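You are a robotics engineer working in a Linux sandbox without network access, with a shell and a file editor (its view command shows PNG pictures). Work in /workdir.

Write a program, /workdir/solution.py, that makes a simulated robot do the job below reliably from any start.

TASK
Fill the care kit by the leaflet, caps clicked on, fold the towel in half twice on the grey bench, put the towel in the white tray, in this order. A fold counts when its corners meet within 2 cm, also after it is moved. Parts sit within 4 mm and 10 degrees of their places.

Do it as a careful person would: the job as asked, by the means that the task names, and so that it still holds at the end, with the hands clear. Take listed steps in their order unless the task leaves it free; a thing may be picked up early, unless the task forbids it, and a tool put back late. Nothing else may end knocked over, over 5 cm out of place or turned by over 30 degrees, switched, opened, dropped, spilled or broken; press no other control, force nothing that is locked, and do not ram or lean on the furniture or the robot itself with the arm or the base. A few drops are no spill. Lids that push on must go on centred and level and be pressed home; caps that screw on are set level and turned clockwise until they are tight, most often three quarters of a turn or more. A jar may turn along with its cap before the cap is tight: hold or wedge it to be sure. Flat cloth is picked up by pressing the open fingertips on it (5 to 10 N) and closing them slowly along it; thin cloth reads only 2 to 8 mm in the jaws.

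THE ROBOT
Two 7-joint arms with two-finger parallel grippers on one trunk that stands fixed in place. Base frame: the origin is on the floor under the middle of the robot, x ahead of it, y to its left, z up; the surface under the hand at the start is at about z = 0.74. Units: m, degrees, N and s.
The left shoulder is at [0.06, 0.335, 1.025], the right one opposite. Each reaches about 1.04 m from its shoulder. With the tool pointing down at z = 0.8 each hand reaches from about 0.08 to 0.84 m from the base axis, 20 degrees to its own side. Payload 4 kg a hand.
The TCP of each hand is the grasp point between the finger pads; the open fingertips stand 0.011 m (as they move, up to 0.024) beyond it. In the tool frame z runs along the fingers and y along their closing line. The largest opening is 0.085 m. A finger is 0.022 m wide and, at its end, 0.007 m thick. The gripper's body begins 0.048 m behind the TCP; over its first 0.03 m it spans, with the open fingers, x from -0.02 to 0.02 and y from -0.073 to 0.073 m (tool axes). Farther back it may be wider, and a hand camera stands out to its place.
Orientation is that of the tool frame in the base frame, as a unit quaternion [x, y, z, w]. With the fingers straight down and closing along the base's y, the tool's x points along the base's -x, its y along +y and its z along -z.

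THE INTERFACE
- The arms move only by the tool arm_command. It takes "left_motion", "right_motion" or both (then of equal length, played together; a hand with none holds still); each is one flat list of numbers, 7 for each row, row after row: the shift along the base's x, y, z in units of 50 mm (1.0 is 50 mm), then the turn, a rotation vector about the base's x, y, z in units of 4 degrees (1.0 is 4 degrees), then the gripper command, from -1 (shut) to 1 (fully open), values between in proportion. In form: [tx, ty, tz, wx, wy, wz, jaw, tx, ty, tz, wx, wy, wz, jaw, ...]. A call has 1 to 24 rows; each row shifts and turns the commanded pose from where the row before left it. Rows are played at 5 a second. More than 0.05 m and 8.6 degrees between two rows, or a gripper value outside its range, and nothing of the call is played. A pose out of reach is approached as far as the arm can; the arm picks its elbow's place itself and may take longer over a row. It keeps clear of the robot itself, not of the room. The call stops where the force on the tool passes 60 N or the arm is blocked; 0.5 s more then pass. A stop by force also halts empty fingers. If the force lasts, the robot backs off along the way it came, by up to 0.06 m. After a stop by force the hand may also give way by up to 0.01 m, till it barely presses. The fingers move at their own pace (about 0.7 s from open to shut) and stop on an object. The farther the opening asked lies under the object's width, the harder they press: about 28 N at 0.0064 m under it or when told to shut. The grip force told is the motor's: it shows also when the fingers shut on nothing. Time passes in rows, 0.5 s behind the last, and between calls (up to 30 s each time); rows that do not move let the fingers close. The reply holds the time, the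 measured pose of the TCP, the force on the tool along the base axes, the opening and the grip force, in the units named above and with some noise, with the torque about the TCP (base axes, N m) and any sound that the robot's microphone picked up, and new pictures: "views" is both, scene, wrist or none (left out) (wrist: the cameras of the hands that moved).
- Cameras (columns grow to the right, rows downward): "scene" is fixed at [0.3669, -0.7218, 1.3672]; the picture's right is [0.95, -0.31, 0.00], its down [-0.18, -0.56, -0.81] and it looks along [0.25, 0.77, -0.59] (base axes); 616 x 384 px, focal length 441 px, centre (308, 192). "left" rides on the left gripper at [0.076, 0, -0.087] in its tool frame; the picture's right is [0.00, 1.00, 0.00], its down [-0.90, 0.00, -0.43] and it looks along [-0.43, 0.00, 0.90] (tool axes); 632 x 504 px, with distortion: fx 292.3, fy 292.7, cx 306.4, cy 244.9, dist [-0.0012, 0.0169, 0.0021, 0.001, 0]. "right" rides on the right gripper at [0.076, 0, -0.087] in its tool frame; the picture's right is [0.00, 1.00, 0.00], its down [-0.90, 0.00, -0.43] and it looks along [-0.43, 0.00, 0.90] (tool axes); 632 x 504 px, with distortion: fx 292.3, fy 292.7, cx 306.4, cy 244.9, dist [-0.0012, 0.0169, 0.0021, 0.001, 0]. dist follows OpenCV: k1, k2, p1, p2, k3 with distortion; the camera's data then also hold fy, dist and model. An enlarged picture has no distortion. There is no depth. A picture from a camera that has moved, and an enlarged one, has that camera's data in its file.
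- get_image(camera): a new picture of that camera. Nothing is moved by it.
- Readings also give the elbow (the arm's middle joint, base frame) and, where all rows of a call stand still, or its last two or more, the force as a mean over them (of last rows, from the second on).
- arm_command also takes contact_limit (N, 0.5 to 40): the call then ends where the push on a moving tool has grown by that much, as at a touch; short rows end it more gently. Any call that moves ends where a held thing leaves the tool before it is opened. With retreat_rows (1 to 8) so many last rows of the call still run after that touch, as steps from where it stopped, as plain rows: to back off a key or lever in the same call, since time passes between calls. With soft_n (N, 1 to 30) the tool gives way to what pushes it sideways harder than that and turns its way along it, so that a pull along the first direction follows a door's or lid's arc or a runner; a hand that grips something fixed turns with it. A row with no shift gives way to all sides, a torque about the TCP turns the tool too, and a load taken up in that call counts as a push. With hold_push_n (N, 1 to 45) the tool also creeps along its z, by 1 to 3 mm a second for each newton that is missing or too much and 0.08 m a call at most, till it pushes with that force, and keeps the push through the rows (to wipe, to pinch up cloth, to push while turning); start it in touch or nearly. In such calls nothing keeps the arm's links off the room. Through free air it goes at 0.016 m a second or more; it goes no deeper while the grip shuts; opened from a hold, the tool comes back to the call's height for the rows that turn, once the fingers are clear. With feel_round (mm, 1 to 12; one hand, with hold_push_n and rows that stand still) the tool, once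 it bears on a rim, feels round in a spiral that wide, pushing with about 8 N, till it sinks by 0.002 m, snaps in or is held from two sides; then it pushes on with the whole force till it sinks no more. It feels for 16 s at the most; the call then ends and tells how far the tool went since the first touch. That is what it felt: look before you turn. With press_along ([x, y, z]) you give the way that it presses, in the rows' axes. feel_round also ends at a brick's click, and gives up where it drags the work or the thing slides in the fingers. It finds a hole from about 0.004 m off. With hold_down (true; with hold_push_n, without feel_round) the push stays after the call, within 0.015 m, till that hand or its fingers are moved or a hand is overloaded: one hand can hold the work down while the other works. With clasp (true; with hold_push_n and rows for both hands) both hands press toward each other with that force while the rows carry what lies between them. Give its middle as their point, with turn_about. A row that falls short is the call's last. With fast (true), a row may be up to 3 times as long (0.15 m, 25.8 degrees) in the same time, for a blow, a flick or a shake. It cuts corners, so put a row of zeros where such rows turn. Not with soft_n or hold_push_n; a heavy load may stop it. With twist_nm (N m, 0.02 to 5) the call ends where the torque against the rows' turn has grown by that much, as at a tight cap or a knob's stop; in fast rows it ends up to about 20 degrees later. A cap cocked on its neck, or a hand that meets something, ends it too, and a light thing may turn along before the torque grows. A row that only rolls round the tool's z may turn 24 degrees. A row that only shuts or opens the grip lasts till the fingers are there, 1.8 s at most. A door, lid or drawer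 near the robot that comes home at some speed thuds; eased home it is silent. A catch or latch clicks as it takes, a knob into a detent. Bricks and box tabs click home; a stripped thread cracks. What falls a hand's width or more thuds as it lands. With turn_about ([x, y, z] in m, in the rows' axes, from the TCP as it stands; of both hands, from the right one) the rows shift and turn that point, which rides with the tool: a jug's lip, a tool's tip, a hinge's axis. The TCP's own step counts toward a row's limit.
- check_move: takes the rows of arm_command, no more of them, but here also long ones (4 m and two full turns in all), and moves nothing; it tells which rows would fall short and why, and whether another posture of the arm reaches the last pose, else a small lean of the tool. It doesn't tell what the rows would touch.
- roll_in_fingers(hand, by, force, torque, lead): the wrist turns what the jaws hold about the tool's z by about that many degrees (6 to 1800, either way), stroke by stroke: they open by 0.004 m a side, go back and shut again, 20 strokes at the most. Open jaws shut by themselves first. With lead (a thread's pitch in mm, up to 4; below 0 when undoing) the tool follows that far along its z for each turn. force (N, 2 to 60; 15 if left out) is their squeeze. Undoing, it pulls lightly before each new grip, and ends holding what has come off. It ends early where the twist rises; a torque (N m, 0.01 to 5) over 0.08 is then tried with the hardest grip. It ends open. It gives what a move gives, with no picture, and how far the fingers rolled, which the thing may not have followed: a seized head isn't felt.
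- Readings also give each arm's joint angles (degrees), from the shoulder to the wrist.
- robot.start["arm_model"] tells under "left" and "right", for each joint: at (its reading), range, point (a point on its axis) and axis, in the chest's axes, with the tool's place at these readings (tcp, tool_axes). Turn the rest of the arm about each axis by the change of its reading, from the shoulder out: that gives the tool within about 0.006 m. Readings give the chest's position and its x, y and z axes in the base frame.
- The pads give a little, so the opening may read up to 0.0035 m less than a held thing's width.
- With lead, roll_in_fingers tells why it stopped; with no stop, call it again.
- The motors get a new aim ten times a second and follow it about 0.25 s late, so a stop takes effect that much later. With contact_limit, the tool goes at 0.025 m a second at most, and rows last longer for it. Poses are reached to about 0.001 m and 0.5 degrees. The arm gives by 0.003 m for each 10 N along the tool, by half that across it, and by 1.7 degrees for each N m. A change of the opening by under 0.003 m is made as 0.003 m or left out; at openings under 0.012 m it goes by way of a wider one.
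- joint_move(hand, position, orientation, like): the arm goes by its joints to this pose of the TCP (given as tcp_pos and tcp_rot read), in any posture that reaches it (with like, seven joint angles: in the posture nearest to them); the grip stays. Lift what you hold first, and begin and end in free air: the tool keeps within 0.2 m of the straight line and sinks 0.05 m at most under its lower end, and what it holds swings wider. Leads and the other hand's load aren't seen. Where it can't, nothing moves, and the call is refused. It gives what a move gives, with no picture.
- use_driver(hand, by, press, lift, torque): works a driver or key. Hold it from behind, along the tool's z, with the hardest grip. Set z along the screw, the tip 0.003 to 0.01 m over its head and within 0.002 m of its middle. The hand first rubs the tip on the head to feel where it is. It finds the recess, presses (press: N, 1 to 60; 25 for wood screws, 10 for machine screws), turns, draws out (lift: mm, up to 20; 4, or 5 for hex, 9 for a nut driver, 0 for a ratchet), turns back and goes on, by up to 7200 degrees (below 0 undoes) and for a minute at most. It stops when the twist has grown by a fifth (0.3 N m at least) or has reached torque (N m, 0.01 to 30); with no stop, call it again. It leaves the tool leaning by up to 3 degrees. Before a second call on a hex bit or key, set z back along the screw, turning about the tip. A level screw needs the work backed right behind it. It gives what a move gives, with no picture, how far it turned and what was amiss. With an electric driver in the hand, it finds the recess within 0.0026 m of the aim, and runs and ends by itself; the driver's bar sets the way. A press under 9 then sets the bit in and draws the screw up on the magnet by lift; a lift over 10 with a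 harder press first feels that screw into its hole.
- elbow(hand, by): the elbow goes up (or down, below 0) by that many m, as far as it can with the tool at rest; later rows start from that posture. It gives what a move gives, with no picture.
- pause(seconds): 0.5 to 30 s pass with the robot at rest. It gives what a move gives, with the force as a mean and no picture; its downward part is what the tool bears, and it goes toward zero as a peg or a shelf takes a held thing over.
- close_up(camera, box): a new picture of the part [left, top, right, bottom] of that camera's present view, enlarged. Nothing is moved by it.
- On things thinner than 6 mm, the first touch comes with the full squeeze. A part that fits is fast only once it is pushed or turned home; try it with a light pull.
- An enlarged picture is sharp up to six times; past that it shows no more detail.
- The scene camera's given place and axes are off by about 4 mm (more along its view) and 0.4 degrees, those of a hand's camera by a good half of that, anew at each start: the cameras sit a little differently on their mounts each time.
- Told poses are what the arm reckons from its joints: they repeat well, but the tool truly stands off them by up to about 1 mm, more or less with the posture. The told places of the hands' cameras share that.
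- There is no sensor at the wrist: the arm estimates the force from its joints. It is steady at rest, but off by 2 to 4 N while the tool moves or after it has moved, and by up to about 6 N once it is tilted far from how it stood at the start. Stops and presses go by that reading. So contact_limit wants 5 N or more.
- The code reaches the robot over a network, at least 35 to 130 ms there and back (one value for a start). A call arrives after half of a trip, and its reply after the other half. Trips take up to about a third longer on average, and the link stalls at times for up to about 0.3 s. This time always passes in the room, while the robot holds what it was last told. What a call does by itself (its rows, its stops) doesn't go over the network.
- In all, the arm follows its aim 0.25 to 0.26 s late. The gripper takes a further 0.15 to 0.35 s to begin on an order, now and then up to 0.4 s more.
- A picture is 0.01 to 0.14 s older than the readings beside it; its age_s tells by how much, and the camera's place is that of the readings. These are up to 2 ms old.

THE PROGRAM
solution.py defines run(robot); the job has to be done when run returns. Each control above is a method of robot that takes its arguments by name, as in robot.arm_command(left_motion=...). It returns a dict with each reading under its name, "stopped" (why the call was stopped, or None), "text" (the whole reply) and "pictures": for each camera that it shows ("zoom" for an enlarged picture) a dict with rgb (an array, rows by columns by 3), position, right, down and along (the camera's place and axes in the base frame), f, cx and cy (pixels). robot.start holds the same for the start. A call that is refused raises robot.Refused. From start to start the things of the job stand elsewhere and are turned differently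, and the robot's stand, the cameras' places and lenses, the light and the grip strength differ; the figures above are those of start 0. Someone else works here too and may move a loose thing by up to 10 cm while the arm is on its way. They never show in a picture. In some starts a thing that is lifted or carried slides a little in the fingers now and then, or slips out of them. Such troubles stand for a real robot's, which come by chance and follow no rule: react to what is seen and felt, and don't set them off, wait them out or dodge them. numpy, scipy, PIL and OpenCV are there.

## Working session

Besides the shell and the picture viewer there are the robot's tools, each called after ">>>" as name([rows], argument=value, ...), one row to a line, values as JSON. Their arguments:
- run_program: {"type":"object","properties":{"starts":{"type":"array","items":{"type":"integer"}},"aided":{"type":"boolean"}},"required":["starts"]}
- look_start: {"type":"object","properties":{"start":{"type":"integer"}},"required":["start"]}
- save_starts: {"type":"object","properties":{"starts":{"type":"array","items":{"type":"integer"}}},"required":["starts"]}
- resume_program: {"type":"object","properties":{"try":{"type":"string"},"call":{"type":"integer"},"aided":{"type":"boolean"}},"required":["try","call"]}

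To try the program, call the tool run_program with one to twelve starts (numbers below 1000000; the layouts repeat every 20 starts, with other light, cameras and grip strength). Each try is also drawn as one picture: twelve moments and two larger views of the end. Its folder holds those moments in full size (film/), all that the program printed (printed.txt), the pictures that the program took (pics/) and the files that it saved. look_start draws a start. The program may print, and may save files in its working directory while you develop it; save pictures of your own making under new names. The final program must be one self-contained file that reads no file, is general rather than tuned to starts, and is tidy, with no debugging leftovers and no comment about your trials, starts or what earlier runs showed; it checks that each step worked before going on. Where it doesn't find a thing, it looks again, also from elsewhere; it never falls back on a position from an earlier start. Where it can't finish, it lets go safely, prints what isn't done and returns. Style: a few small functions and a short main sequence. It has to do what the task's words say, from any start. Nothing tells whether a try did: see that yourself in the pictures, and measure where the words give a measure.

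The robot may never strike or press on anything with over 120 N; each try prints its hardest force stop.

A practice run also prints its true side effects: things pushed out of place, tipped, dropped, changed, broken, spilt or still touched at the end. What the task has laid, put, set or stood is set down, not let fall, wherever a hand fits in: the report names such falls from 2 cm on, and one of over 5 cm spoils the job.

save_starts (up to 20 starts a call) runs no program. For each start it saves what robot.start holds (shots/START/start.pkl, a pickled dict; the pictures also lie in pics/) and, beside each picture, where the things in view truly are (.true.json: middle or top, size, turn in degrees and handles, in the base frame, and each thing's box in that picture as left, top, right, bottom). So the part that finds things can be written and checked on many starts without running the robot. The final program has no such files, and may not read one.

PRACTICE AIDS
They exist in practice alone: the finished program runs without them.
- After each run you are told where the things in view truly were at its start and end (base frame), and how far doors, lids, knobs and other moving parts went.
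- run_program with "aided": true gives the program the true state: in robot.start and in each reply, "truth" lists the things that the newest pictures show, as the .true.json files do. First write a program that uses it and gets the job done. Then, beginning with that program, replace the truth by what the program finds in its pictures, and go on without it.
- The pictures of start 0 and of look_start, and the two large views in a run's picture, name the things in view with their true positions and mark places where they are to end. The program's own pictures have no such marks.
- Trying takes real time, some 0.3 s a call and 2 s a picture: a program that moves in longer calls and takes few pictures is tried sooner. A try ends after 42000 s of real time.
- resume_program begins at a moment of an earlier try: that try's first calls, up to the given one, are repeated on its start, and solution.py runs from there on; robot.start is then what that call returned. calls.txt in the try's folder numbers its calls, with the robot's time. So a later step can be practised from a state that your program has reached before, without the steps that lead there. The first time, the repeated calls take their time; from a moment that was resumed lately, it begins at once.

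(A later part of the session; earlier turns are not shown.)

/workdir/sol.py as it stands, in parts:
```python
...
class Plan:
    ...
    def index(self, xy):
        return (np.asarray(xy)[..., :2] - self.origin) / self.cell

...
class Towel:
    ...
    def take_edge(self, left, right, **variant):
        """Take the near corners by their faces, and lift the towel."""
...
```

>>> run_program(starts=[40,41,42,43,45,67,48,50,72,53,57,58], aided=true)

```text
start 40: the program ran to its end; ended at 492 s after 266 calls; force stops 0; side effects: none; picture: runs/045_start40/film.png
truly, at the start (base frame, m): white tray middle [0.571, -0.221, 0.751], turned 165.0 degrees; lens mist bottle middle [0.512, -0.21, 0.781], turned 165.0 degrees; black dust blower middle [0.622, -0.237, 0.79], turned 165.0 degrees; anti-fog dropper middle [0.643, -0.18, 0.774], turned 165.0 degrees; seal grease pot middle [0.585, -0.165, 0.761], turned 165.0 degrees; purple lens brush middle [0.527, -0.15, 0.773], turned 165.0 degrees; yellow swab tube middle [0.563, -0.223, 0.775], turned 165.0 degrees; blue mist cap middle [0.664, -0.128, 0.756], turned 165.0 degrees; green dropper cap middle [0.534, -0.094, 0.754], turned 165.0 degrees; orange grease lid middle [0.618, -0.116, 0.749], turned 165.0 degrees; purple brush cap middle [0.573, -0.104, 0.757], turned 165.0 degrees; towel middle [0.605, 0.154, 0.766], its own corners [[0.695, 0.095, 0.742], [0.683, 0.203, 0.741], [0.529, 0.182, 0.741], [0.552, 0.093, 0.741]], 29% lying open; grey bench top [0.748, -0.236, 0.74], turned 90.0 degrees; white tray top [0.585, -0.168, 0.744], turned 165.0 degrees; care kit leaflet middle [0.873, -0.117, 0.873], turned -89.0 degrees
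truly, at the end (base frame, m): white tray middle [0.571, -0.221, 0.751], turned 165.0 degrees; lens mist bottle middle [0.602, -0.359, 0.783], turned 179.0 degrees; black dust blower middle [0.54, -0.34, 0.792], turned 165.0 degrees; anti-fog dropper middle [0.477, -0.324, 0.776], turned 165.0 degrees; seal grease pot middle [0.616, -0.305, 0.763], turned 165.0 degrees; purple lens brush middle [0.555, -0.287, 0.775], turned 166.0 degrees; yellow swab tube middle [0.492, -0.273, 0.777], turned 166.0 degrees; blue mist cap middle [0.602, -0.359, 0.812], turned 167.0 degrees; green dropper cap middle [0.477, -0.324, 0.8], turned 166.0 degrees; orange grease lid middle [0.616, -0.305, 0.78], turned 164.0 degrees; purple brush cap middle [0.555, -0.287, 0.795], turned 163.0 degrees; towel middle [0.574, -0.166, 0.754], its own corners [[0.527, -0.076, 0.745], [0.529, -0.091, 0.76], [0.521, -0.076, 0.748], [0.518, -0.077, 0.745]], 26% lying open; grey bench top [0.748, -0.236, 0.74], turned 90.0 degrees; white tray top [0.585, -0.168, 0.744], turned 165.0 degrees; care kit leaflet middle [0.873, -0.117, 0.873], turned -89.0 degrees

start 41: the program ran to its end; ended at 494 s after 277 calls; force stops 0; side effects: none; picture: runs/045_start41/film.png
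truly, at the start (base frame, m): white tray middle [0.536, -0.372, 0.751], turned 1.0 degrees; lens mist bottle middle [0.596, -0.367, 0.781], turned 1.0 degrees; black dust blower middle [0.482, -0.37, 0.79], turned 1.0 degrees; anti-fog dropper middle [0.477, -0.43, 0.774], turned 1.0 degrees; seal grease pot middle [0.537, -0.43, 0.761], turned 1.0 degrees; purple lens brush middle [0.597, -0.429, 0.773], turned 1.0 degrees; yellow swab tube middle [0.543, -0.368, 0.775], turned 1.0 degrees; blue mist cap middle [0.471, -0.486, 0.756], turned 1.0 degrees; green dropper cap middle [0.605, -0.485, 0.754], turned 1.0 degrees; orange grease lid middle [0.518, -0.486, 0.749], turned 1.0 degrees; purple brush cap middle [0.565, -0.486, 0.757], turned 1.0 degrees; towel middle [0.494, 0.056, 0.768], its own corners [[0.596, 0.022, 0.742], [0.56, 0.118, 0.741], [0.413, 0.06, 0.742], [0.461, -0.016, 0.741]], 29% lying open; grey bench top [0.648, -0.286, 0.74], turned 90.0 degrees; white tray top [0.537, -0.427, 0.744], turned 1.0 degrees; care kit leaflet middle [0.772, -0.202, 0.873], turned -91.0 degrees
truly, at the end (base frame, m): white tray middle [0.536, -0.372, 0.751], turned 0.0 degrees; lens mist bottle middle [0.472, -0.249, 0.783], turned 1.0 degrees; black dust blower middle [0.536, -0.248, 0.792], turned 0.0 degrees; anti-fog dropper middle [0.599, -0.247, 0.776], turned 0.0 degrees; seal grease pot middle [0.471, -0.303, 0.763], turned 0.0 degrees; purple lens brush middle [0.537, -0.303, 0.775], turned 1.0 degrees; yellow swab tube middle [0.6, -0.302, 0.777], turned 1.0 degrees; blue mist cap middle [0.472, -0.249, 0.812], turned 0.0 degrees; green dropper cap middle [0.599, -0.247, 0.8], turned 4.0 degrees; orange grease lid middle [0.471, -0.303, 0.78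], turned 2.0 degrees; purple brush cap middle [0.537, -0.303, 0.795], turned 1.0 degrees; towel middle [0.53, -0.435, 0.755], its own corners [[0.463, -0.375, 0.754], [0.479, -0.37, 0.771], [0.468, -0.358, 0.769], [0.461, -0.366, 0.756]], 24% lying open; grey bench top [0.648, -0.286, 0.74], turned 90.0 degrees; white tray top [0.537, -0.427, 0.744], turned 0.0 degrees; care kit leaflet middle [0.772, -0.202, 0.873], turned -91.0 degrees

start 42: the program ran to its end; ended at 543 s after 288 calls; force stops 0; side effects: none; picture: runs/045_start42/film.png
truly, at the start (base frame, m): white tray middle [0.555, -0.325, 0.751], turned 172.0 degrees; lens mist bottle middle [0.495, -0.321, 0.781], turned 172.0 degrees; black dust blower middle [0.608, -0.335, 0.79], turned 172.0 degrees; anti-fog dropper middle [0.622, -0.276, 0.774], turned 172.0 degrees; seal grease pot middle [0.563, -0.268, 0.761], turned 172.0 degrees; purple lens brush middle [0.503, -0.26, 0.773], turned 172.0 degrees; yellow swab tube middle [0.547, -0.328, 0.775], turned 172.0 degrees; blue mist cap middle [0.635, -0.221, 0.756], turned 172.0 degrees; green dropper cap middle [0.503, -0.203, 0.754], turned 172.0 degrees; orange grease lid middle [0.589, -0.215, 0.749], turned 172.0 degrees; purple brush cap middle [0.542, -0.209, 0.757], turned 172.0 degrees; towel middle [0.534, 0.06, 0.769], its own corners [[0.62, -0.006, 0.744], [0.615, 0.103, 0.741], [0.46, 0.092, 0.742], [0.479, 0.002, 0.741]], 28% lying open; grey bench top [0.698, -0.336, 0.74], turned 90.0 degrees; white tray top [0.562, -0.271, 0.744], turned 172.0 degrees; care kit leaflet middle [0.823, -0.236, 0.873], turned -90.0 degrees
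truly, at the end (base frame, m): white tray middle [0.549, -0.331, 0.751], turned 171.0 degrees; lens mist bottle middle [0.594, -0.463, 0.783], turned 171.0 degrees; black dust blower middle [0.528, -0.454, 0.792], turned 172.0 degrees; anti-fog dropper middle [0.466, -0.442, 0.776], turned 172.0 degrees; seal grease pot middle [0.6, -0.41, 0.763], turned 172.0 degrees; purple lens brush middle [0.539, -0.397, 0.775], turned 171.0 degrees; yellow swab tube middle [0.474, -0.39, 0.777], turned 171.0 degrees; blue mist cap middle [0.594, -0.463, 0.812], turned 171.0 degrees; green dropper cap middle [0.466, -0.442, 0.8], turned 173.0 degrees; orange grease lid middle [0.6, -0.41, 0.78], turned 176.0 degrees; purple brush cap middle [0.539, -0.397, 0.795], turned 171.0 degrees; towel middle [0.546, -0.285, 0.764], its own corners [[0.582, -0.299, 0.746], [0.634, -0.232, 0.759], [0.635, -0.216, 0.746], [0.632, -0.21, 0.745]], 22% lying open; grey bench top [0.698, -0.336, 0.74], turned 90.0 degrees; white tray top [0.557, -0.276, 0.744], turned 171.0 degrees; care kit leaflet middle [0.823, -0.236, 0.873], turned -90.0 degrees

start 43: the program ran to its end; ended at 498 s after 270 calls; force stops 0; side effects: none; picture: runs/045_start43/film.png
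truly, at the start (base frame, m): white tray middle [0.532, -0.418, 0.751], turned -14.0 degrees; lens mist bottle middle [0.591, -0.428, 0.781], turned -14.0 degrees; black dust blower middle [0.48, -0.403, 0.79], turned -14.0 degrees; anti-fog dropper middle [0.46, -0.46, 0.774], turned -14.0 degrees; seal grease pot middle [0.518, -0.474, 0.761], turned -14.0 degrees; purple lens brush middle [0.577, -0.489, 0.773], turned -14.0 degrees; yellow swab tube middle [0.54, -0.416, 0.775], turned -14.0 degrees; blue mist cap middle [0.441, -0.513, 0.756], turned -14.0 degrees; green dropper cap middle [0.571, -0.545, 0.754], turned -14.0 degrees; orange grease lid middle [0.487, -0.524, 0.749], turned -14.0 degrees; purple brush cap middle [0.532, -0.535, 0.757], turned -14.0 degrees; towel middle [0.608, 0.062, 0.767], its own corners [[0.701, 0.018, 0.741], [0.673, 0.116, 0.741], [0.528, 0.081, 0.741], [0.565, -0.004, 0.741]], 29% lying open; white tray top [0.519, -0.471, 0.744], turned -14.0 degrees
truly, at the end (base frame, m): white tray middle [0.532, -0.418, 0.751], turned -14.0 degrees; lens mist bottle middle [0.5, -0.282, 0.783], turned -14.0 degrees; black dust blower middle [0.563, -0.298, 0.792], turned -13.0 degrees; anti-fog dropper middle [0.623, -0.314, 0.776], turned -11.0 degrees; seal grease pot middle [0.485, -0.336, 0.763], turned -12.0 degrees; purple lens brush middle [0.549, -0.352, 0.775], turned -14.0 degrees; yellow swab tube middle [0.612, -0.365, 0.777], turned -14.0 degrees; blue mist cap middle [0.5, -0.282, 0.812], turned -14.0 degrees; green dropper cap middle [0.623, -0.314, 0.8], turned -14.0 degrees; orange grease lid middle [0.485, -0.336, 0.78], turned -14.0 degrees; purple brush cap middle [0.549, -0.352, 0.795], turned -13.0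 degrees; towel middle [0.517, -0.477, 0.752], its own corners [[0.43, -0.533, 0.746], [0.441, -0.519, 0.761], [0.433, -0.528, 0.749], [0.431, -0.529, 0.747]], 25% lying open; grey bench top [0.748, -0.336, 0.74], turned 90.0 degrees; white tray top [0.519, -0.471, 0.744], turned -14.0 degrees; teal t-shirt middle [0.757, -0.856, 0.772], its own corners (two of the hem, then the upper outer ends) [[0.743, -0.771, 0.742], [0.761, -0.848, 0.741], [0.659, -0.904, 0.741], [0.831, -0.799, 0.741]], the middle of its top edge [0.729, -0.946, 0.742], 21% lying open

start 45: the program ran to its end; ended at 237 s after 92 calls; force stops 0; side effects: none; picture: runs/045_start45/film.png
truly, at the start (base frame, m): white tray middle [0.418, -0.404, 0.751], turned 83.0 degrees; lens mist bottle middle [0.421, -0.344, 0.781], turned 83.0 degrees; black dust blower middle [0.41, -0.458, 0.79], turned 83.0 degrees; anti-fog dropper middle [0.469, -0.471, 0.774], turned 83.0 degrees; seal grease pot middle [0.476, -0.411, 0.761], turned 83.0 degrees; purple lens brush middle [0.483, -0.352, 0.773], turned 83.0 degrees; yellow swab tube middle [0.415, -0.397, 0.775], turned 83.0 degrees; blue mist cap middle [0.524, -0.483, 0.756], turned 83.0 degrees; green dropper cap middle [0.54, -0.35, 0.754], turned 83.0 degrees; orange grease lid middle [0.529, -0.437, 0.749], turned 83.0 degrees; purple brush cap middle [0.535, -0.39, 0.757], turned 83.0 degrees; towel middle [0.478, 0.033, 0.767], its own corners [[0.577, -0.004, 0.742], [0.542, 0.095, 0.741], [0.397, 0.036, 0.742], [0.442, -0.038, 0.741]], 28% lying open; grey bench top [0.598, -0.336, 0.74], turned 90.0 degrees; white tray top [0.473, -0.411, 0.744], turned 83.0 degrees; care kit leaflet middle [0.724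, -0.221, 0.873], turned -96.0 degrees
truly, at the end (base frame, m): white tray middle [0.419, -0.404, 0.751], turned 83.0 degrees; lens mist bottle middle [0.289, -0.455, 0.783], turned 84.0 degrees; black dust blower middle [0.297, -0.39, 0.792], turned 93.0 degrees; anti-fog dropper middle [0.398, -0.416, 0.756], turned 27.0 degrees; seal grease pot middle [0.476, -0.411, 0.761], turned 83.0 degrees; purple lens brush middle [0.483, -0.352, 0.773], turned 83.0 degrees; yellow swab tube middle [0.419, -0.395, 0.775], turned 82.0 degrees; blue mist cap middle [0.524, -0.483, 0.756], turned 83.0 degrees; green dropper cap middle [0.54, -0.35, 0.754], turned 83.0 degrees; orange grease lid middle [0.53, -0.437, 0.749], turned 83.0 degrees; purple brush cap middle [0.535, -0.39, 0.757], turned 83.0 degrees; towel middle [0.478, 0.033, 0.767], its own corners [[0.577, -0.004, 0.742], [0.542, 0.095, 0.741], [0.397, 0.036, 0.742], [0.442, -0.038, 0.741]], 28% lying open; grey bench top [0.598, -0.336, 0.74], turned 90.0 degrees; white tray top [0.473, -0.411, 0.744], turned 83.0 degrees; care kit leaflet middle [0.724, -0.221, 0.873], turned -96.0 degrees

start 67: the program ran to its end; ended at 479 s after 277 calls; force stops 0; side effects: none; picture: runs/045_start67/film.png
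truly, at the start (base frame, m): white tray middle [0.628, -0.425, 0.751], turned 75.0 degrees; lens mist bottle middle [0.639, -0.366, 0.781], turned 75.0 degrees; black dust blower middle [0.613, -0.477, 0.79], turned 75.0 degrees; anti-fog dropper middle [0.669, -0.497, 0.774], turned 75.0 degrees; seal grease pot middle [0.684, -0.439, 0.761], turned 75.0 degrees; purple lens brush middle [0.699, -0.381, 0.773], turned 75.0 degrees; yellow swab tube middle [0.626, -0.417, 0.775], turned 75.0 degrees; blue mist cap middle [0.722, -0.517, 0.756], turned 75.0 degrees; green dropper cap middle [0.756, -0.388, 0.754], turned 75.0 degrees; orange grease lid middle [0.734, -0.472, 0.749], turned 75.0 degrees; purple brush cap middle [0.746, -0.426, 0.757], turned 75.0 degrees; towel middle [0.546, 0.017, 0.77], its own corners [[0.637, -0.041, 0.745], [0.622, 0.064, 0.741], [0.468, 0.04, 0.742], [0.494, -0.046, 0.741]], 28% lying open; grey bench top [0.798, -0.386, 0.74], turned 90.0 degrees; white tray top [0.681, -0.439, 0.744], turned 75.0 degrees
truly, at the end (base frame, m): white tray middle [0.628, -0.425, 0.751], turned 75.0 degrees; lens mist bottle middle [0.493, -0.456, 0.783], turned 75.0 degrees; black dust blower middle [0.509, -0.394, 0.792], turned 76.0 degrees; anti-fog dropper middle [0.525, -0.331, 0.776], turned 76.0 degrees; seal grease pot middle [0.544, -0.469, 0.763], turned 76.0 degrees; purple lens brush middle [0.563, -0.408, 0.775], turned 75.0 degrees; yellow swab tube middle [0.577, -0.345, 0.777], turned 75.0 degrees; blue mist cap middle [0.493, -0.456, 0.812], turned 75.0 degrees; green dropper cap middle [0.525, -0.331, 0.8], turned 75.0 degrees; orange grease lid middle [0.544, -0.469, 0.78], turned 75.0 degrees; purple brush cap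 middle [0.563, -0.408, 0.795], turned 75.0 degrees; towel middle [0.638, 0.095, 0.749], its own corners [[0.723, 0.062, 0.741], [0.718, 0.056, 0.741], [0.711, 0.048, 0.742], [0.708, 0.064, 0.753]], 25% lying open; grey bench top [0.798, -0.386, 0.74], turned 90.0 degrees; white tray top [0.682, -0.439, 0.744], turned 75.0 degrees; care kit leaflet middle [0.918, -0.25, 0.873], turned -90.0 degrees

start 48: the program ran to its end; ended at 404 s after 205 calls; force stops 0; side effects: none; picture: runs/045_start48/film.png
truly, at the start (base frame, m): white tray middle [0.346, -0.428, 0.751], turned -10.0 degrees; lens mist bottle middle [0.406, -0.434, 0.781], turned -10.0 degrees; black dust blower middle [0.293, -0.417, 0.79], turned -10.0 degrees; anti-fog dropper middle [0.277, -0.475, 0.774], turned -10.0 degrees; seal grease pot middle [0.336, -0.485, 0.761], turned -10.0 degrees; purple lens brush middle [0.395, -0.495, 0.773], turned -10.0 degrees; yellow swab tube middle [0.353, -0.425, 0.775], turned -10.0 degrees; blue mist cap middle [0.261, -0.529, 0.756], turned -10.0 degrees; green dropper cap middle [0.393, -0.552, 0.754], turned -10.0 degrees; orange grease lid middle [0.307, -0.537, 0.749], turned -10.0 degrees; purple brush cap middle [0.354, -0.545, 0.757], turned -10.0 degrees; towel middle [0.402, 0.022, 0.769], its own corners [[0.505, -0.006, 0.744], [0.477, 0.084, 0.741], [0.321, 0.02, 0.742], [0.375, -0.054, 0.741]], 29% lying open; grey bench top [0.598, -0.336, 0.74], turned 90.0 degrees; white tray top [0.336, -0.482, 0.744], turned -10.0 degrees; teal t-shirt middle [0.607, -0.856, 0.772], its own corners (two of the hem, then the upper outer ends) [[0.593, -0.771, 0.742], [0.611, -0.848, 0.741], [0.509, -0.904, 0.741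], [0.681, -0.799, 0.741]], the middle of its top edge [0.579, -0.946, 0.742], 21% lying open; care kit leaflet middle [0.722, -0.206, 0.873], turned -85.0 degrees
truly, at the end (base frame, m): white tray middle [0.345, -0.428, 0.751], turned -10.0 degrees; lens mist bottle middle [0.302, -0.296, 0.783], turned -11.0 degrees; black dust blower middle [0.365, -0.307, 0.792], turned -10.0 degrees; anti-fog dropper middle [0.429, -0.317, 0.776], turned -10.0 degrees; seal grease pot middle [0.293, -0.349, 0.763], turned -10.0 degrees; purple lens brush middle [0.358, -0.361, 0.775], turned -10.0 degrees; yellow swab tube middle [0.42, -0.37, 0.777], turned -10.0 degrees; blue mist cap middle [0.302, -0.296, 0.812], turned -10.0 degrees; green dropper cap middle [0.429, -0.317, 0.8], turned -10.0 degrees; orange grease lid middle [0.293, -0.349, 0.78], turned -5.0 degrees; purple brush cap middle [0.358, -0.361, 0.795], turned -10.0 degrees; towel middle [0.403, 0.161, 0.746], its own corners [[0.274, 0.039, 0.749], [0.3, 0.279, 0.766], [0.464, 0.144, 0.744], [0.456, -0.003, 0.755]], 67% lying open; grey bench top [0.598, -0.336, 0.74], turned 90.0 degrees; white tray top [0.336, -0.482, 0.744], turned -10.0 degrees

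start 50: the program ran to its end; ended at 447 s after 225 calls; force stops 0; side effects: none; picture: runs/045_start50/film.png
truly, at the start (base frame, m): white tray middle [0.36, -0.478, 0.751], turned 17.0 degrees; lens mist bottle middle [0.416, -0.456, 0.781], turned 17.0 degrees; black dust blower middle [0.308, -0.492, 0.79], turned 17.0 degrees; anti-fog dropper middle [0.32, -0.551, 0.774], turned 17.0 degrees; seal grease pot middle [0.377, -0.533, 0.761], turned 17.0 degrees; purple lens brush middle [0.435, -0.516, 0.773], turned 17.0 degrees; yellow swab tube middle [0.366, -0.472, 0.775], turned 17.0 degrees; blue mist cap middle [0.33, -0.606, 0.756], turned 17.0 degrees; green dropper cap middle [0.459, -0.567, 0.754], turned 17.0 degrees; orange grease lid middle [0.375, -0.592, 0.749], turned 17.0 degrees; purple brush cap middle [0.42, -0.579, 0.757], turned 17.0 degrees; towel middle [0.396, -0.045, 0.769], its own corners [[0.502, -0.065, 0.744], [0.443, 0.029, 0.741], [0.315, -0.055, 0.741], [0.375, -0.122, 0.741]], 28% lying open; grey bench top [0.598, -0.386, 0.74], turned 90.0 degrees; white tray top [0.376, -0.53, 0.744], turned 17.0 degrees; teal t-shirt middle [0.608, -0.906, 0.772], its own corners (two of the hem, then the upper outer ends) [[0.593, -0.82, 0.742], [0.612, -0.897, 0.741], [0.509, -0.954, 0.741], [0.682, -0.849, 0.741]], the middle of its top edge [0.58, -0.996, 0.742], 21% lying open; care kit leaflet middle [0.721, -0.253, 0.873], turned -98.0 degrees
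truly, at the end (base frame, m): white tray middle [0.36, -0.478, 0.751], turned 17.0 degrees; lens mist bottle middle [0.263, -0.377, 0.783], turned 17.0 degrees; black dust blower middle [0.325, -0.36, 0.792], turned 17.0 degrees; anti-fog dropper middle [0.385, -0.341, 0.776], turned 17.0 degrees; seal grease pot middle [0.277, -0.429, 0.763], turned 15.0 degrees; purple lens brush middle [0.34, -0.413, 0.775], turned 17.0 degrees; yellow swab tube middle [0.402, -0.392, 0.777], turned 17.0 degrees; blue mist cap middle [0.263, -0.377, 0.812], turned 17.0 degrees; green dropper cap middle [0.385, -0.341, 0.8], turned 17.0 degrees; orange grease lid middle [0.277, -0.429, 0.78], turned 15.0 degrees; purple brush cap middle [0.34, -0.413, 0.795], turned 18.0 degrees; towel middle [0.397, 0.124, 0.742], its own corners [[0.278, 0.285, 0.736], [0.258, -0.009, 0.752], [0.418, -0.023, 0.744], [0.428, 0.256, 0.756]], 75% lying open; grey bench top [0.598, -0.386, 0.74], turned 90.0 degrees; white tray top [0.376, -0.531, 0.744], turned 17.0 degrees; care kit leaflet middle [0.721, -0.253, 0.873], turned -98.0 degrees

start 72: the program ran to its end; ended at 400 s after 196 calls; force stops 0; side effects: none; picture: runs/045_start72/film.png
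truly, at the start (base frame, m): white tray middle [0.419, -0.351, 0.751], turned -99.0 degrees; lens mist bottle middle [0.413, -0.411, 0.781], turned -99.0 degrees; black dust blower middle [0.43, -0.298, 0.79], turned -99.0 degrees; anti-fog dropper middle [0.371, -0.283, 0.774], turned -99.0 degrees; seal grease pot middle [0.362, -0.342, 0.761], turned -99.0 degrees; purple lens brush middle [0.352, -0.401, 0.773], turned -99.0 degrees; yellow swab tube middle [0.422, -0.359, 0.775], turned -99.0 degrees; blue mist cap middle [0.317, -0.268, 0.756], turned -99.0 degrees; green dropper cap middle [0.296, -0.4, 0.754], turned -99.0 degrees; orange grease lid middle [0.309, -0.314, 0.749], turned -99.0 degrees; purple brush cap middle [0.302, -0.361, 0.757], turned -99.0 degrees; towel middle [0.463, 0.112, 0.769], its own corners [[0.533, 0.032, 0.743], [0.544, 0.136, 0.741], [0.391, 0.149, 0.742], [0.4, 0.061, 0.741]], 28% lying open; grey bench top [0.598, -0.336, 0.74], turned 90.0 degrees; white tray top [0.365, -0.342, 0.744], turned -99.0 degrees; care kit leaflet middle [0.721, -0.206, 0.873], turned -85.0 degrees
truly, at the end (base frame, m): white tray middle [0.419, -0.351, 0.751], turned -99.0 degrees; lens mist bottle middle [0.552, -0.308, 0.783], turned -99.0 degrees; black dust blower middle [0.542, -0.37, 0.792], turned -99.0 degrees; anti-fog dropper middle [0.532, -0.434, 0.776], turned -98.0 degrees; seal grease pot middle [0.498, -0.299, 0.763], turned -98.0 degrees; purple lens brush middle [0.487, -0.362, 0.775], turned -101.0 degrees; yellow swab tube middle [0.478, -0.425, 0.777], turned -99.0 degrees; blue mist cap middle [0.552, -0.308, 0.812], turned -98.0 degrees; green dropper cap middle [0.532, -0.434, 0.8], turned -89.0 degrees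; orange grease lid middle [0.498, -0.299, 0.78], turned -99.0 degrees; purple brush cap middle [0.487, -0.362, 0.795], turned -100.0 degrees; towel middle [0.451, 0.156, 0.748], its own corners [[0.386, 0.273, 0.753], [0.475, 0.295, 0.759], [0.451, 0.02, 0.764], [0.423, 0.048, 0.741]], 52% lying open; white tray top [0.365, -0.342, 0.744], turned -99.0 degrees; care kit leaflet middle [0.721, -0.206, 0.873], turned -85.0 degrees

start 53: the program ran to its end; ended at 492 s after 265 calls; force stops 0; side effects: none; picture: runs/045_start53/film.png
truly, at the start (base frame, m): white tray middle [0.503, -0.4, 0.751], turned -90.0 degrees; lens mist bottle middle [0.507, -0.46, 0.781], turned -90.0 degrees; black dust blower middle [0.505, -0.346, 0.79], turned -90.0 degrees; anti-fog dropper middle [0.445, -0.34, 0.774], turned -90.0 degrees; seal grease pot middle [0.445, -0.4, 0.761], turned -90.0 degrees; purple lens brush middle [0.445, -0.46, 0.773], turned -90.0 degrees; yellow swab tube middle [0.507, -0.407, 0.775], turned -90.0 degrees; blue mist cap middle [0.389, -0.334, 0.756], turned -90.0 degrees; green dropper cap middle [0.389, -0.468, 0.754], turned -90.0 degrees; orange grease lid middle [0.389, -0.381, 0.749], turned -90.0 degrees; purple brush cap middle [0.389, -0.428, 0.757], turned -90.0 degrees; towel middle [0.531, 0.025, 0.768], its own corners [[0.625, -0.023, 0.744], [0.596, 0.074, 0.741], [0.448, 0.035, 0.741], [0.487, -0.046, 0.741]], 29% lying open; grey bench top [0.698, -0.336, 0.74], turned 90.0 degrees; white tray top [0.448, -0.4, 0.744], turned -90.0 degrees; teal t-shirt middle [0.707, -0.856, 0.772], its own corners (two of the hem, then the upper outer ends) [[0.693, -0.771, 0.742], [0.711, -0.848, 0.741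], [0.609, -0.904, 0.741], [0.781, -0.799, 0.741]], the middle of its top edge [0.679, -0.946, 0.742], 21% lying open
truly, at the end (base frame, m): white tray middle [0.503, -0.4, 0.751], turned -90.0 degrees; lens mist bottle middle [0.628, -0.336, 0.783], turned -89.0 degrees; black dust blower middle [0.628, -0.4, 0.792], turned -90.0 degrees; anti-fog dropper middle [0.628, -0.463, 0.776], turned -92.0 degrees; seal grease pot middle [0.574, -0.336, 0.763], turned -89.0 degrees; purple lens brush middle [0.571, -0.401, 0.775], turned -73.0 degrees; yellow swab tube middle [0.572, -0.464, 0.777], turned -90.0 degrees; blue mist cap middle [0.628, -0.336, 0.812], turned -90.0 degrees; green dropper cap middle [0.628, -0.463, 0.8], turned -95.0 degrees; orange grease lid middle [0.574, -0.336, 0.78], turned -94.0 degrees; purple brush cap middle [0.571, -0.401, 0.795], turned -90.0 degrees; towel middle [0.544, 0.152, 0.762], its own corners [[0.563, 0.127, 0.822], [0.579, 0.112, 0.753], [0.615, 0.125, 0.741], [0.603, 0.109, 0.788]], 16% lying open; grey bench top [0.698, -0.336, 0.74], turned 90.0 degrees; white tray top [0.448, -0.4, 0.744], turned -90.0 degrees; care kit leaflet middle [0.825, -0.217, 0.873], turned -85.0 degrees

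start 57: the program ran to its end; ended at 466 s after 266 calls; force stops 0; side effects: none; picture: runs/045_start57/film.png
truly, at the start (base frame, m): white tray middle [0.55, -0.323, 0.751], turned 31.0 degrees; lens mist bottle middle [0.599, -0.288, 0.781], turned 31.0 degrees; black dust blower middle [0.503, -0.349, 0.79], turned 31.0 degrees; anti-fog dropper middle [0.529, -0.404, 0.774], turned 31.0 degrees; seal grease pot middle [0.58, -0.373, 0.761], turned 31.0 degrees; purple lens brush middle [0.631, -0.341, 0.773], turned 31.0 degrees; yellow swab tube middle [0.554, -0.316, 0.775], turned 31.0 degrees; blue mist cap middle [0.553, -0.455, 0.756], turned 31.0 degrees; green dropper cap middle [0.667, -0.385, 0.754], turned 31.0 degrees; orange grease lid middle [0.593, -0.43, 0.749], turned 31.0 degrees; purple brush cap middle [0.633, -0.406, 0.757], turned 31.0 degrees; towel middle [0.6, 0.142, 0.771], its own corners [[0.697, 0.093, 0.744], [0.667, 0.191, 0.741], [0.521, 0.15, 0.742], [0.561, 0.069, 0.741]], 28% lying open; grey bench top [0.748, -0.236, 0.74], turned 90.0 degrees; white tray top [0.579, -0.37, 0.744], turned 31.0 degrees; care kit leaflet middle [0.872, -0.126, 0.873], turned -99.0 degrees
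truly, at the end (base frame, m): white tray middle [0.55, -0.323, 0.751], turned 31.0 degrees; lens mist bottle middle [0.431, -0.251, 0.783], turned 30.0 degrees; black dust blower middle [0.487, -0.218, 0.792], turned 31.0 degrees; anti-fog dropper middle [0.54, -0.184, 0.776], turned 31.0 degrees; seal grease pot middle [0.459, -0.296, 0.763], turned 27.0 degrees; purple lens brush middle [0.515, -0.266, 0.775], turned 30.0 degrees; yellow swab tube middle [0.568, -0.231, 0.777], turned 31.0 degrees; blue mist cap middle [0.431, -0.251, 0.812], turned 32.0 degrees; green dropper cap middle [0.54, -0.184, 0.8], turned 31.0 degrees; orange grease lid middle [0.459, -0.296, 0.78], turned 31.0 degrees; purple brush cap middle [0.515, -0.266, 0.795], turned 30.0 degrees; towel middle [0.572, -0.371, 0.755], its own corners [[0.483, -0.358, 0.758], [0.498, -0.335, 0.765], [0.474, -0.344, 0.759], [0.476, -0.339, 0.754]], 26% lying open; grey bench top [0.748, -0.236, 0.74], turned 90.0 degrees; white tray top [0.579, -0.37, 0.744], turned 31.0 degrees

start 58: the program ran to its end; ended at 398 s after 201 calls; force stops 0; side effects: dry towel is still touched; picture: runs/045_start58/film.png
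truly, at the start (base frame, m): white tray middle [0.531, -0.253, 0.751], turned -8.0 degrees; lens mist bottle middle [0.591, -0.258, 0.781], turned -8.0 degrees; black dust blower middle [0.478, -0.243, 0.79], turned -8.0 degrees; anti-fog dropper middle [0.463, -0.301, 0.774], turned -8.0 degrees; seal grease pot middle [0.523, -0.31, 0.761], turned -8.0 degrees; purple lens brush middle [0.582, -0.319, 0.773], turned -8.0 degrees; yellow swab tube middle [0.539, -0.25, 0.775], turned -8.0 degrees; blue mist cap middle [0.449, -0.356, 0.756], turned -8.0 degrees; green dropper cap middle [0.582, -0.376, 0.754], turned -8.0 degrees; orange grease lid middle [0.495, -0.363, 0.749], turned -8.0 degrees; purple brush cap middle [0.542, -0.37, 0.757], turned -8.0 degrees; towel middle [0.437, 0.196, 0.77], its own corners [[0.532, 0.142, 0.745], [0.509, 0.238, 0.741], [0.358, 0.21, 0.742], [0.391, 0.128, 0.741]], 29% lying open; grey bench top [0.648, -0.186, 0.74], turned 90.0 degrees; white tray top [0.523, -0.307, 0.744], turned -8.0 degrees; care kit leaflet middle [0.773, -0.064, 0.873], turned -88.0 degrees; teal t-shirt middle [0.658, -0.706, 0.772], its own corners (two of the hem, then the upper outer ends) [[0.643, -0.62, 0.742], [0.661, -0.697, 0.741], [0.559, -0.754, 0.741], [0.732, -0.649, 0.741]], the middle of its top edge [0.63, -0.796, 0.742], 21% lying open
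truly, at the end (base frame, m): white tray middle [0.531, -0.252, 0.751], turned -9.0 degrees; lens mist bottle middle [0.486, -0.119, 0.783], turned -9.0 degrees; black dust blower middle [0.551, -0.13, 0.792], turned -8.0 degrees; anti-fog dropper middle [0.612, -0.14, 0.776], turned -8.0 degrees; seal grease pot middle [0.478, -0.173, 0.763], turned -13.0 degrees; purple lens brush middle [0.541, -0.184, 0.775], turned 6.0 degrees; yellow swab tube middle [0.605, -0.192, 0.777], turned -8.0 degrees; blue mist cap middle [0.486, -0.119, 0.812], turned -8.0 degrees; green dropper cap middle [0.612, -0.14, 0.8], turned -8.0 degrees; orange grease lid middle [0.478, -0.173, 0.78], turned -15.0 degrees; purple brush cap middle [0.541, -0.184, 0.795], turned -7.0 degrees; towel middle [0.512, 0.319, 0.761], its own corners [[0.499, 0.177, 0.763], [0.534, 0.332, 0.741], [0.395, 0.439, 0.742], [0.506, 0.217, 0.798]], 33% lying open; white tray top [0.523, -0.307, 0.744], turned -9.0 degrees; care kit leaflet middle [0.773, -0.064, 0.873], turned -88.0 degrees; blue camera parts tray middle [0.693, 0.15, 0.472], turned -90.0 degrees
```

```bash
cd /workdir
cat > tl2.py <<'EOF'
import sys,re,glob,ast,numpy as np
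run=sys.argv[1]; pat=re.compile(sys.argv[2]); starts=sys.argv[3:]
for d in sorted(glob.glob(f'runs/{run}_start*')):
    if starts and d.split('start')[-1] not in starts: continue
    L=open(d+'/log.txt').read().split('\n'); print('==',d.split('_')[-1])
    on=False
    for i,l in enumerate(L):
        if l.startswith('KIT'): on=True
        if not on or not pat.search(l): continue
        m=re.match(r'(.*?)\s+t([\d.]+) real',l)
        if m:
            w=re.findall(r' w([\d.]+)',l); c=L[i+1].strip(); 
            try:
                c=ast.literal_eval(c[:c.index(']]')+2]); c=' '.join(f'{x},{y},{z}' for x,y,z in c)
            except Exception: c=''
            print(f' {m[1]} t{float(m[2]):.0f} w{w[0]}/{w[1]} {c}')
        else: print(' '+l.strip()[:170])
EOF
python3 tl2.py 045 'bench err|CYCLE|SPOILT|FAILED|REFUSED|!!|look area|untwist|MOVED' | cut -c1-150
```

```text
== start40
 bench err -3.7 4.1 259.5
 CYCLE {'flap': 0.06, 'lean': 35.0, 'up': 0.065} {'cheat': True}
 look area 0.0242 t263 w85.1/85.1 695,95,2 683,203,1 529,182,1 552,93,1
 look area 0.0662 t304 w85.1/85.1 630,137,6 666,251,2 395,335,2 426,44,1
== start41
 bench err -4.2 2.9 262.9
 CYCLE {'flap': 0.075, 'lean': 35.0, 'up': 0.08} {'cheat': True}
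 look area 0.0237 t266 w85.1/84.8 596,22,2 560,118,1 413,60,2 461,-16,1
 look area 0.0659 t304 w83.5/85.1 589,39,13 603,212,1 334,281,1 379,-5,1
 !! fell short {'right': [0.4, 0.056, 1.111, 90.0, 0.0, 45.0, 0.06]}
== start42
 bench err -3.6 3.6 305.3
 CYCLE {'flap': 0.09, 'lean': 35.0, 'up': 0.095} {'cheat': True}
 look area 0.0230 t309 w85.1/84.7 620,-6,4 615,103,1 460,92,2 479,2,1
 look area 0.0681 t348 w85.1/83.6 624,-3,14 600,188,1 358,221,3 418,-64,1
== start43
 bench err -4.0 2.3 259.1
 CYCLE {'flap': 0.06, 'lean': 20.0, 'up': 0.065} {'cheat': True}
 look area 0.0235 t263 w85.3/85.3 701,18,1 673,116,1 528,81,1 565,-4,1
 look area 0.0712 t302 w84.8/83.5 641,-10,14 622,203,3 376,193,2 445,-92,1
 !! fell short {'left': [0.395, 0.139, 1.092, 180.0, 9.0, -0.0, 0.085], 'right': [0.48, -0.55, 1.02, 205.0, 0.0, 0.0, 0.085]}
== start45
== start48
 bench err -4.2 2.5 246.3
 CYCLE {'flap': 0.06, 'lean': 35.0, 'up': 0.065} {'cheat': 0}
 look area 0.0227 t250 w85.2/85.2 505,-6,4 477,84,1 321,20,2 375,-54,1
 look area 0.0661 t290 w85.2/84.0 538,-7,14 526,107,1 280,231,2 333,-58,1
 SPOILT the towel is not in the fingers
 CYCLE {'flap': 0.075, 'lean': 35.0, 'up': 0.08} {'cheat': 1}
 look area 0.0708 t332 w84.8/85.2 465,6,11 519,157,1 295,313,2 317,20,1
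 look area 0.0704 t369 w85.2/83.3 278,-15,8 276,227,26 469,192,32 557,4,15
 !! fell short {'left': [0.356, 0.08, 0.843, 256.256, 0.0, 0.0, 0.044], 'right': [0.277, -0.044, 0.911, 231.256, 13.067, 53.425, 0.055]}
 !! fell short {'left': [0.333, 0.1, 0.845, 256.256, -8.315, -33.998, 0.0], 'right': [0.289, 0.004, 0.836, 231.256, 13.067, 53.425, 0.055]}
 !! fell short {'right': [0.285, 0.064, 0.822, 231.256, 13.067, 53.425, 0.055]}
 !! fell short {'right': [0.285, 0.064, 0.822, 231.256, 13.067, 53.425, 0.0]}
 !! fell short {'right': [0.276, 0.086, 0.779, 166.256, 10.691, 43.712, 0.0]}
 SPOILT fell short
== start50
 bench err -3.2 2.7 227.7
 CYCLE {'flap': 0.075, 'lean': 35.0, 'up': 0.08} {'cheat': 0}
 look area 0.0226 t231 w85.1/85.1 502,-65,4 443,29,1 315,-55,1 375,-122,1
 look area 0.0647 t270 w85.1/85.1 539,-51,14 569,96,1 279,147,1 315,-99,1
 !! fell short {'left': [0.281, 0.247, 1.073, 260.0, -8.0, -55.0, 0.0], 'right': [0.282, -0.071, 1.067, 100.0, -8.0, 55.0, 0.0]}
 SPOILT fell short
 CYCLE {'flap': 0.09, 'lean': 35.0, 'up': 0.095} {'cheat': 1}
 look area 0.0269 t344 w85.1/83.5 457,-77,21 406,142,12 442,201,8 526,-42,14
 look area 0.0756 t379 w84.2/84.2 526,-45,22 457,172,3 315,268,2 302,-27,1
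 look area 0.0642 t415 w85.1/85.1 517,-13,5 324,-40,2 287,146,1 562,185,16
 !! fell short {'left': [0.522, 0.212, 0.819, 270.0, 0.0, 0.0, 0.0], 'right': [0.522, -0.04, 0.819, 270.0, 0.0, 0.0, 0.0]}
 SPOILT fell short
 !! fell short {'left': [0.501, 0.215, 0.813, 270.0, -0.162, -0.324, 0.0], 'right': [0.484, -0.037, 0.816, 270.324, -0.081, 0.081, 0.0]}
 FAILED the towel could not be spread out
== start53
 bench err -4.4 3.5 265.7
 CYCLE {'flap': 0.06, 'lean': 20.0, 'up': 0.065} {'cheat': 0}
 look area 0.0244 t269 w85.1/85.1 625,-23,4 596,74,1 448,35,1 487,-46,1
 look area 0.0700 t308 w85.1/83.5 626,-2,21 618,167,1 360,225,1 413,-63,1
 SPOILT the tray is out of reach
== start57
 bench err -2.6 3.1 236.3
 CYCLE {'flap': 0.075, 'lean': 20.0, 'up': 0.08} {'cheat': 0}
 look area 0.0231 t240 w85.2/85.2 697,93,4 667,191,1 521,150,2 561,69,1
 look area 0.0621 t279 w84.0/84.5 674,157,1 642,237,1 390,319,1 430,29,1
== start58
 bench err -3.3 3.1 251.5
 CYCLE {'flap': 0.09, 'lean': 20.0, 'up': 0.095} {'cheat': 0}
 look area 0.0235 t255 w85.1/84.7 532,142,5 509,238,1 358,210,2 391,128,1
 look area 0.0685 t293 w83.2/85.1 606,143,8 590,322,1 353,402,2 373,111,1
 SPOILT the towel is not in the fingers
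 CYCLE {'flap': 0.06, 'lean': 20.0, 'up': 0.065} {'cheat': 1}
 look area 0.0745 t333 w84.7/85.1 536,126,1 558,321,1 346,452,2 377,160,1
 SPOILT the left hand missed the towel
 !! fell short {'left': [0.543, 0.579, 0.854, 180.0, 3.571, -70.198, 0.05], 'right': [0.542, 0.244, 0.885, 180.0, 0.0, 45.0, 0.05]}
== start67
 bench err -3.0 2.7 232.1
 CYCLE {'flap': 0.09, 'lean': 20.0, 'up': 0.095} {'cheat': True}
 look area 0.0228 t235 w85.1/85.1 637,-41,5 622,64,1 468,40,2 494,-46,1
 look area 0.0546 t270 w85.1/84.7 705,-34,1 699,50,1 438,149,1 504,-123,1
 look area 0.0854 t304 w85.1/84.0 422,-121,12 423,166,1 712,168,14 715,-122,3
 !! fell short {'left': [0.446, 0.089, 1.092, 180.0, 9.0, -0.0, 0.085], 'right': [0.48, -0.591, 1.02, 205.0, 0.0, 0.0, 0.085]}
 SPOILT the tray is out of reach
== start72
 bench err -3.0 3.6 238.7
 CYCLE {'flap': 0.09, 'lean': 35.0, 'up': 0.095} {'cheat': 0}
 look area 0.0230 t242 w85.2/85.2 533,32,3 544,136,1 391,149,2 400,61,1
 SPOILT the towel is not in the fingers
 !! fell short {'left': [0.432, 0.079, 1.092, 270.0, 0.0, 9.0, 0.085], 'right': [0.48, -0.25, 1.02, 205.0, 0.0, 0.0, 0.085]}
 look area 0.0180 t276 w85.2/85.2 510,148,16 375,179,1 398,125,13 505,83,1
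 untwist left [144.5, -65.2, 86.2, 87.4, 49.9, 84.7, -121.5]
 look area 0.0793 t322 w84.8/85.2 565,199,1 296,233,15 317,-46,13 587,10,1
 !! fell short {'left': [0.54, 0.271, 0.818, 260.0, -8.0, -55.0, 0.0], 'right': [0.542, -0.017, 0.801, 100.0, -8.0, 55.0, 0.0]}
 SPOILT fell short
```

```bash
cd /workdir && python3 tl2.py 045 '.' 40 | grep -v '^ \[\[' | sed -n '5,200p' | cut -c1-140
```

```text
 CYCLE {'flap': 0.06, 'lean': 35.0, 'up': 0.065} {'cheat': True}
 look area 0.0242 t263 w85.1/85.1 695,95,2 683,203,1 529,182,1 552,93,1
 [([506.0, 91.0], 102, 0.53), ([723.0, 99.0], 83, 0.32), ([694.0, 230.0], 53, 0.0), ([596.0, 237.0], 119, 0.02), ([565.0, 232.0], 108, 0.09)
 option -0.26 [687.0, 156.0] 101 0.111 {'left': 180, 'right': -30} True
 corner [([723.0, 105.0], 92, 0.51)]
 shut t276 w4.0/6.8 673,127,1 663,198,1 529,182,1 551,92,1
 lifted t281 w4.0/2.9 427,133,282 440,201,290 455,238,52 483,89,116
 span 0.176
 drawn t294 w4.0/2.9 613,125,42 635,287,49 390,331,1 427,41,1
 look area 0.0662 t304 w85.1/85.1 630,137,6 666,251,2 395,335,2 426,44,1
 [([426.0, 42.0], 84, 0.8), ([663.0, 288.0], 105, 0.49), ([394.0, 335.0], 91, 0.98)]
 slid t313 w85.1/85.1 648,186,1 658,309,3 402,432,1 386,139,1
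 corner [([385.0, 137.0], 84, 0.88)]
 find t315 w85.1/85.1 648,186,1 658,309,3 402,432,1 386,139,1
 flank t328 w2.4/54.8 588,139,1 656,301,12 390,413,2 402,121,20
 flank err tool [-16.0, -6.0, 21.0] base [-12.0, 10.0, -22.0] from pinch [-38.0, -44.0, -50.0]
 round t330 w2.4/54.8 588,139,1 656,301,12 390,413,2 402,121,20
 rightgrip t332 w2.4/2.0 588,139,1 656,301,12 390,413,2 403,121,20
 corner [([390.0, 414.0], 94, 0.94)]
 find t340 w85.1/2.0 590,135,1 656,301,11 390,412,2 374,153,38
 right off [-29.0, 0.0, -23.0] [1.0, 1.0]
 slid t347 w85.1/2.0 596,138,1 654,310,12 391,429,1 390,164,37
 under t354 w55.7/2.0 596,138,1 654,310,12 392,421,17 390,164,38
 gripped t358 w1.5/2.0 596,138,1 654,310,12 394,423,20 390,164,38
 left off [-25.0, -1.0, -15.0] [-3.0, -7.0]
 held t361 w1.5/2.0 597,139,1 652,313,12 391,432,51 391,158,54
 lifted t365 w1.5/2.0 432,89,63 461,362,57 432,364,345 427,116,350
 span 0.243
 drawn t376 w1.5/2.0 397,90,10 396,377,1 633,367,86 636,114,87
 arc t378 w1.5/2.0 413,93,11 411,378,1 541,373,144 545,114,146
 corner [([411.0, 379.0], 101, 0.14), ([399.0, 349.0], 114, 0.0)]
 corner [([432.0, 92.0], 129, 0.0)]
 near err [[0.0, 1.0], [19.0, -1.0]]
 arc t381 w1.5/2.0 406,91,11 415,376,1 450,371,104 456,101,108
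 corner [([416.0, 377.0], 80, 0.04)]
 corner [([403.0, 100.0], 69, 0.16)]
 near err [[1.0, 1.0], [-3.0, 9.0]]
 arc t384 w1.5/2.0 407,91,11 415,376,1 419,375,50 414,93,55
 corner [([416.0, 377.0], 75, 0.03), ([407.0, 359.0], 101, 0.0)]
 corner [([399.0, 97.0], 73, 0.31)]
 near err [[1.0, 1.0], [-8.0, 6.0]]
 landed t386 w1.5/2.0 406,90,8 415,377,1 415,375,23 412,92,28
 off t391 w17.6/17.6 405,89,1 416,382,1 404,377,4 405,86,2
 FOLD1 t395 w85.1/85.1 405,89,1 416,382,1 404,377,4 405,86,2
 quad [[404.0, 377.0], [406.0, 87.0], [548.0, 388.0], [551.0, 87.0]]
 corner [([403.0, 380.0], 87, 0.78)]
 find t399 w85.1/85.1 405,89,1 416,382,1 404,377,4 405,86,2
 slid t406 w85.1/85.1 407,138,1 417,425,-14 405,428,3 407,134,2
 under t413 w54.3/85.1 407,138,1 420,429,13 402,425,12 407,134,2
 gripped t417 w2.9/85.1 407,138,1 421,430,22 399,423,22 407,134,2
 arc2 t422 w2.9/85.1 408,139,1 422,252,138 403,239,125 407,135,2
 corner [([406.0, 132.0], 87, 0.76)]
 stack err [-2.0, -5.0]
 arc2 t424 w2.9/85.1 408,139,1 426,163,85 416,150,62 407,135,2
 corner [([406.0, 131.0], 88, 0.79)]
 stack err [-2.0, -6.0]
 over t427 w2.9/85.1 408,139,1 426,147,32 413,135,11 407,135,2
 off t431 w18.5/85.1 408,138,1 420,139,15 406,133,3 407,135,2
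 corner [([404.0, 130.0], 85, 0.86)]
 find t435 w85.1/85.1 408,138,1 420,139,15 406,133,3 407,135,2
 FOLD2 t435 w85.1/85.1 408,138,1 420,139,15 406,133,3 407,135,2
 slid t446 w85.1/85.1 413,428,-2 414,417,13 408,430,0 410,429,-1
 under t454 w54.3/85.1 413,423,15 414,409,26 408,426,19 410,425,16
 gripped t458 w4.0/85.1 414,424,15 414,412,24 409,428,19 411,426,17
 offered t468 w4.0/60.1 455,187,322 475,169,317 462,178,329 461,178,327
 both t471 w4.0/4.4 466,179,323 469,169,318 469,175,330 467,175,328
 passed t476 w29.9/4.4 466,179,323 469,169,318 469,176,330 467,176,328
 ways [np.float64(0.33), np.float64(0.25), np.float64(0.37)]
 overtray t481 w29.9/4.4 636,-250,313 627,-258,308 632,-255,320 632,-253,318
 laid t487 w29.9/4.4 539,-78,25 535,-89,31 535,-76,35 535,-77,32
 off t491 w29.9/18.5 527,-76,5 529,-91,20 521,-76,8 518,-77,5
 END t491 w29.9/18.5 527,-76,5 529,-91,20 521,-76,8 518,-77,5
```

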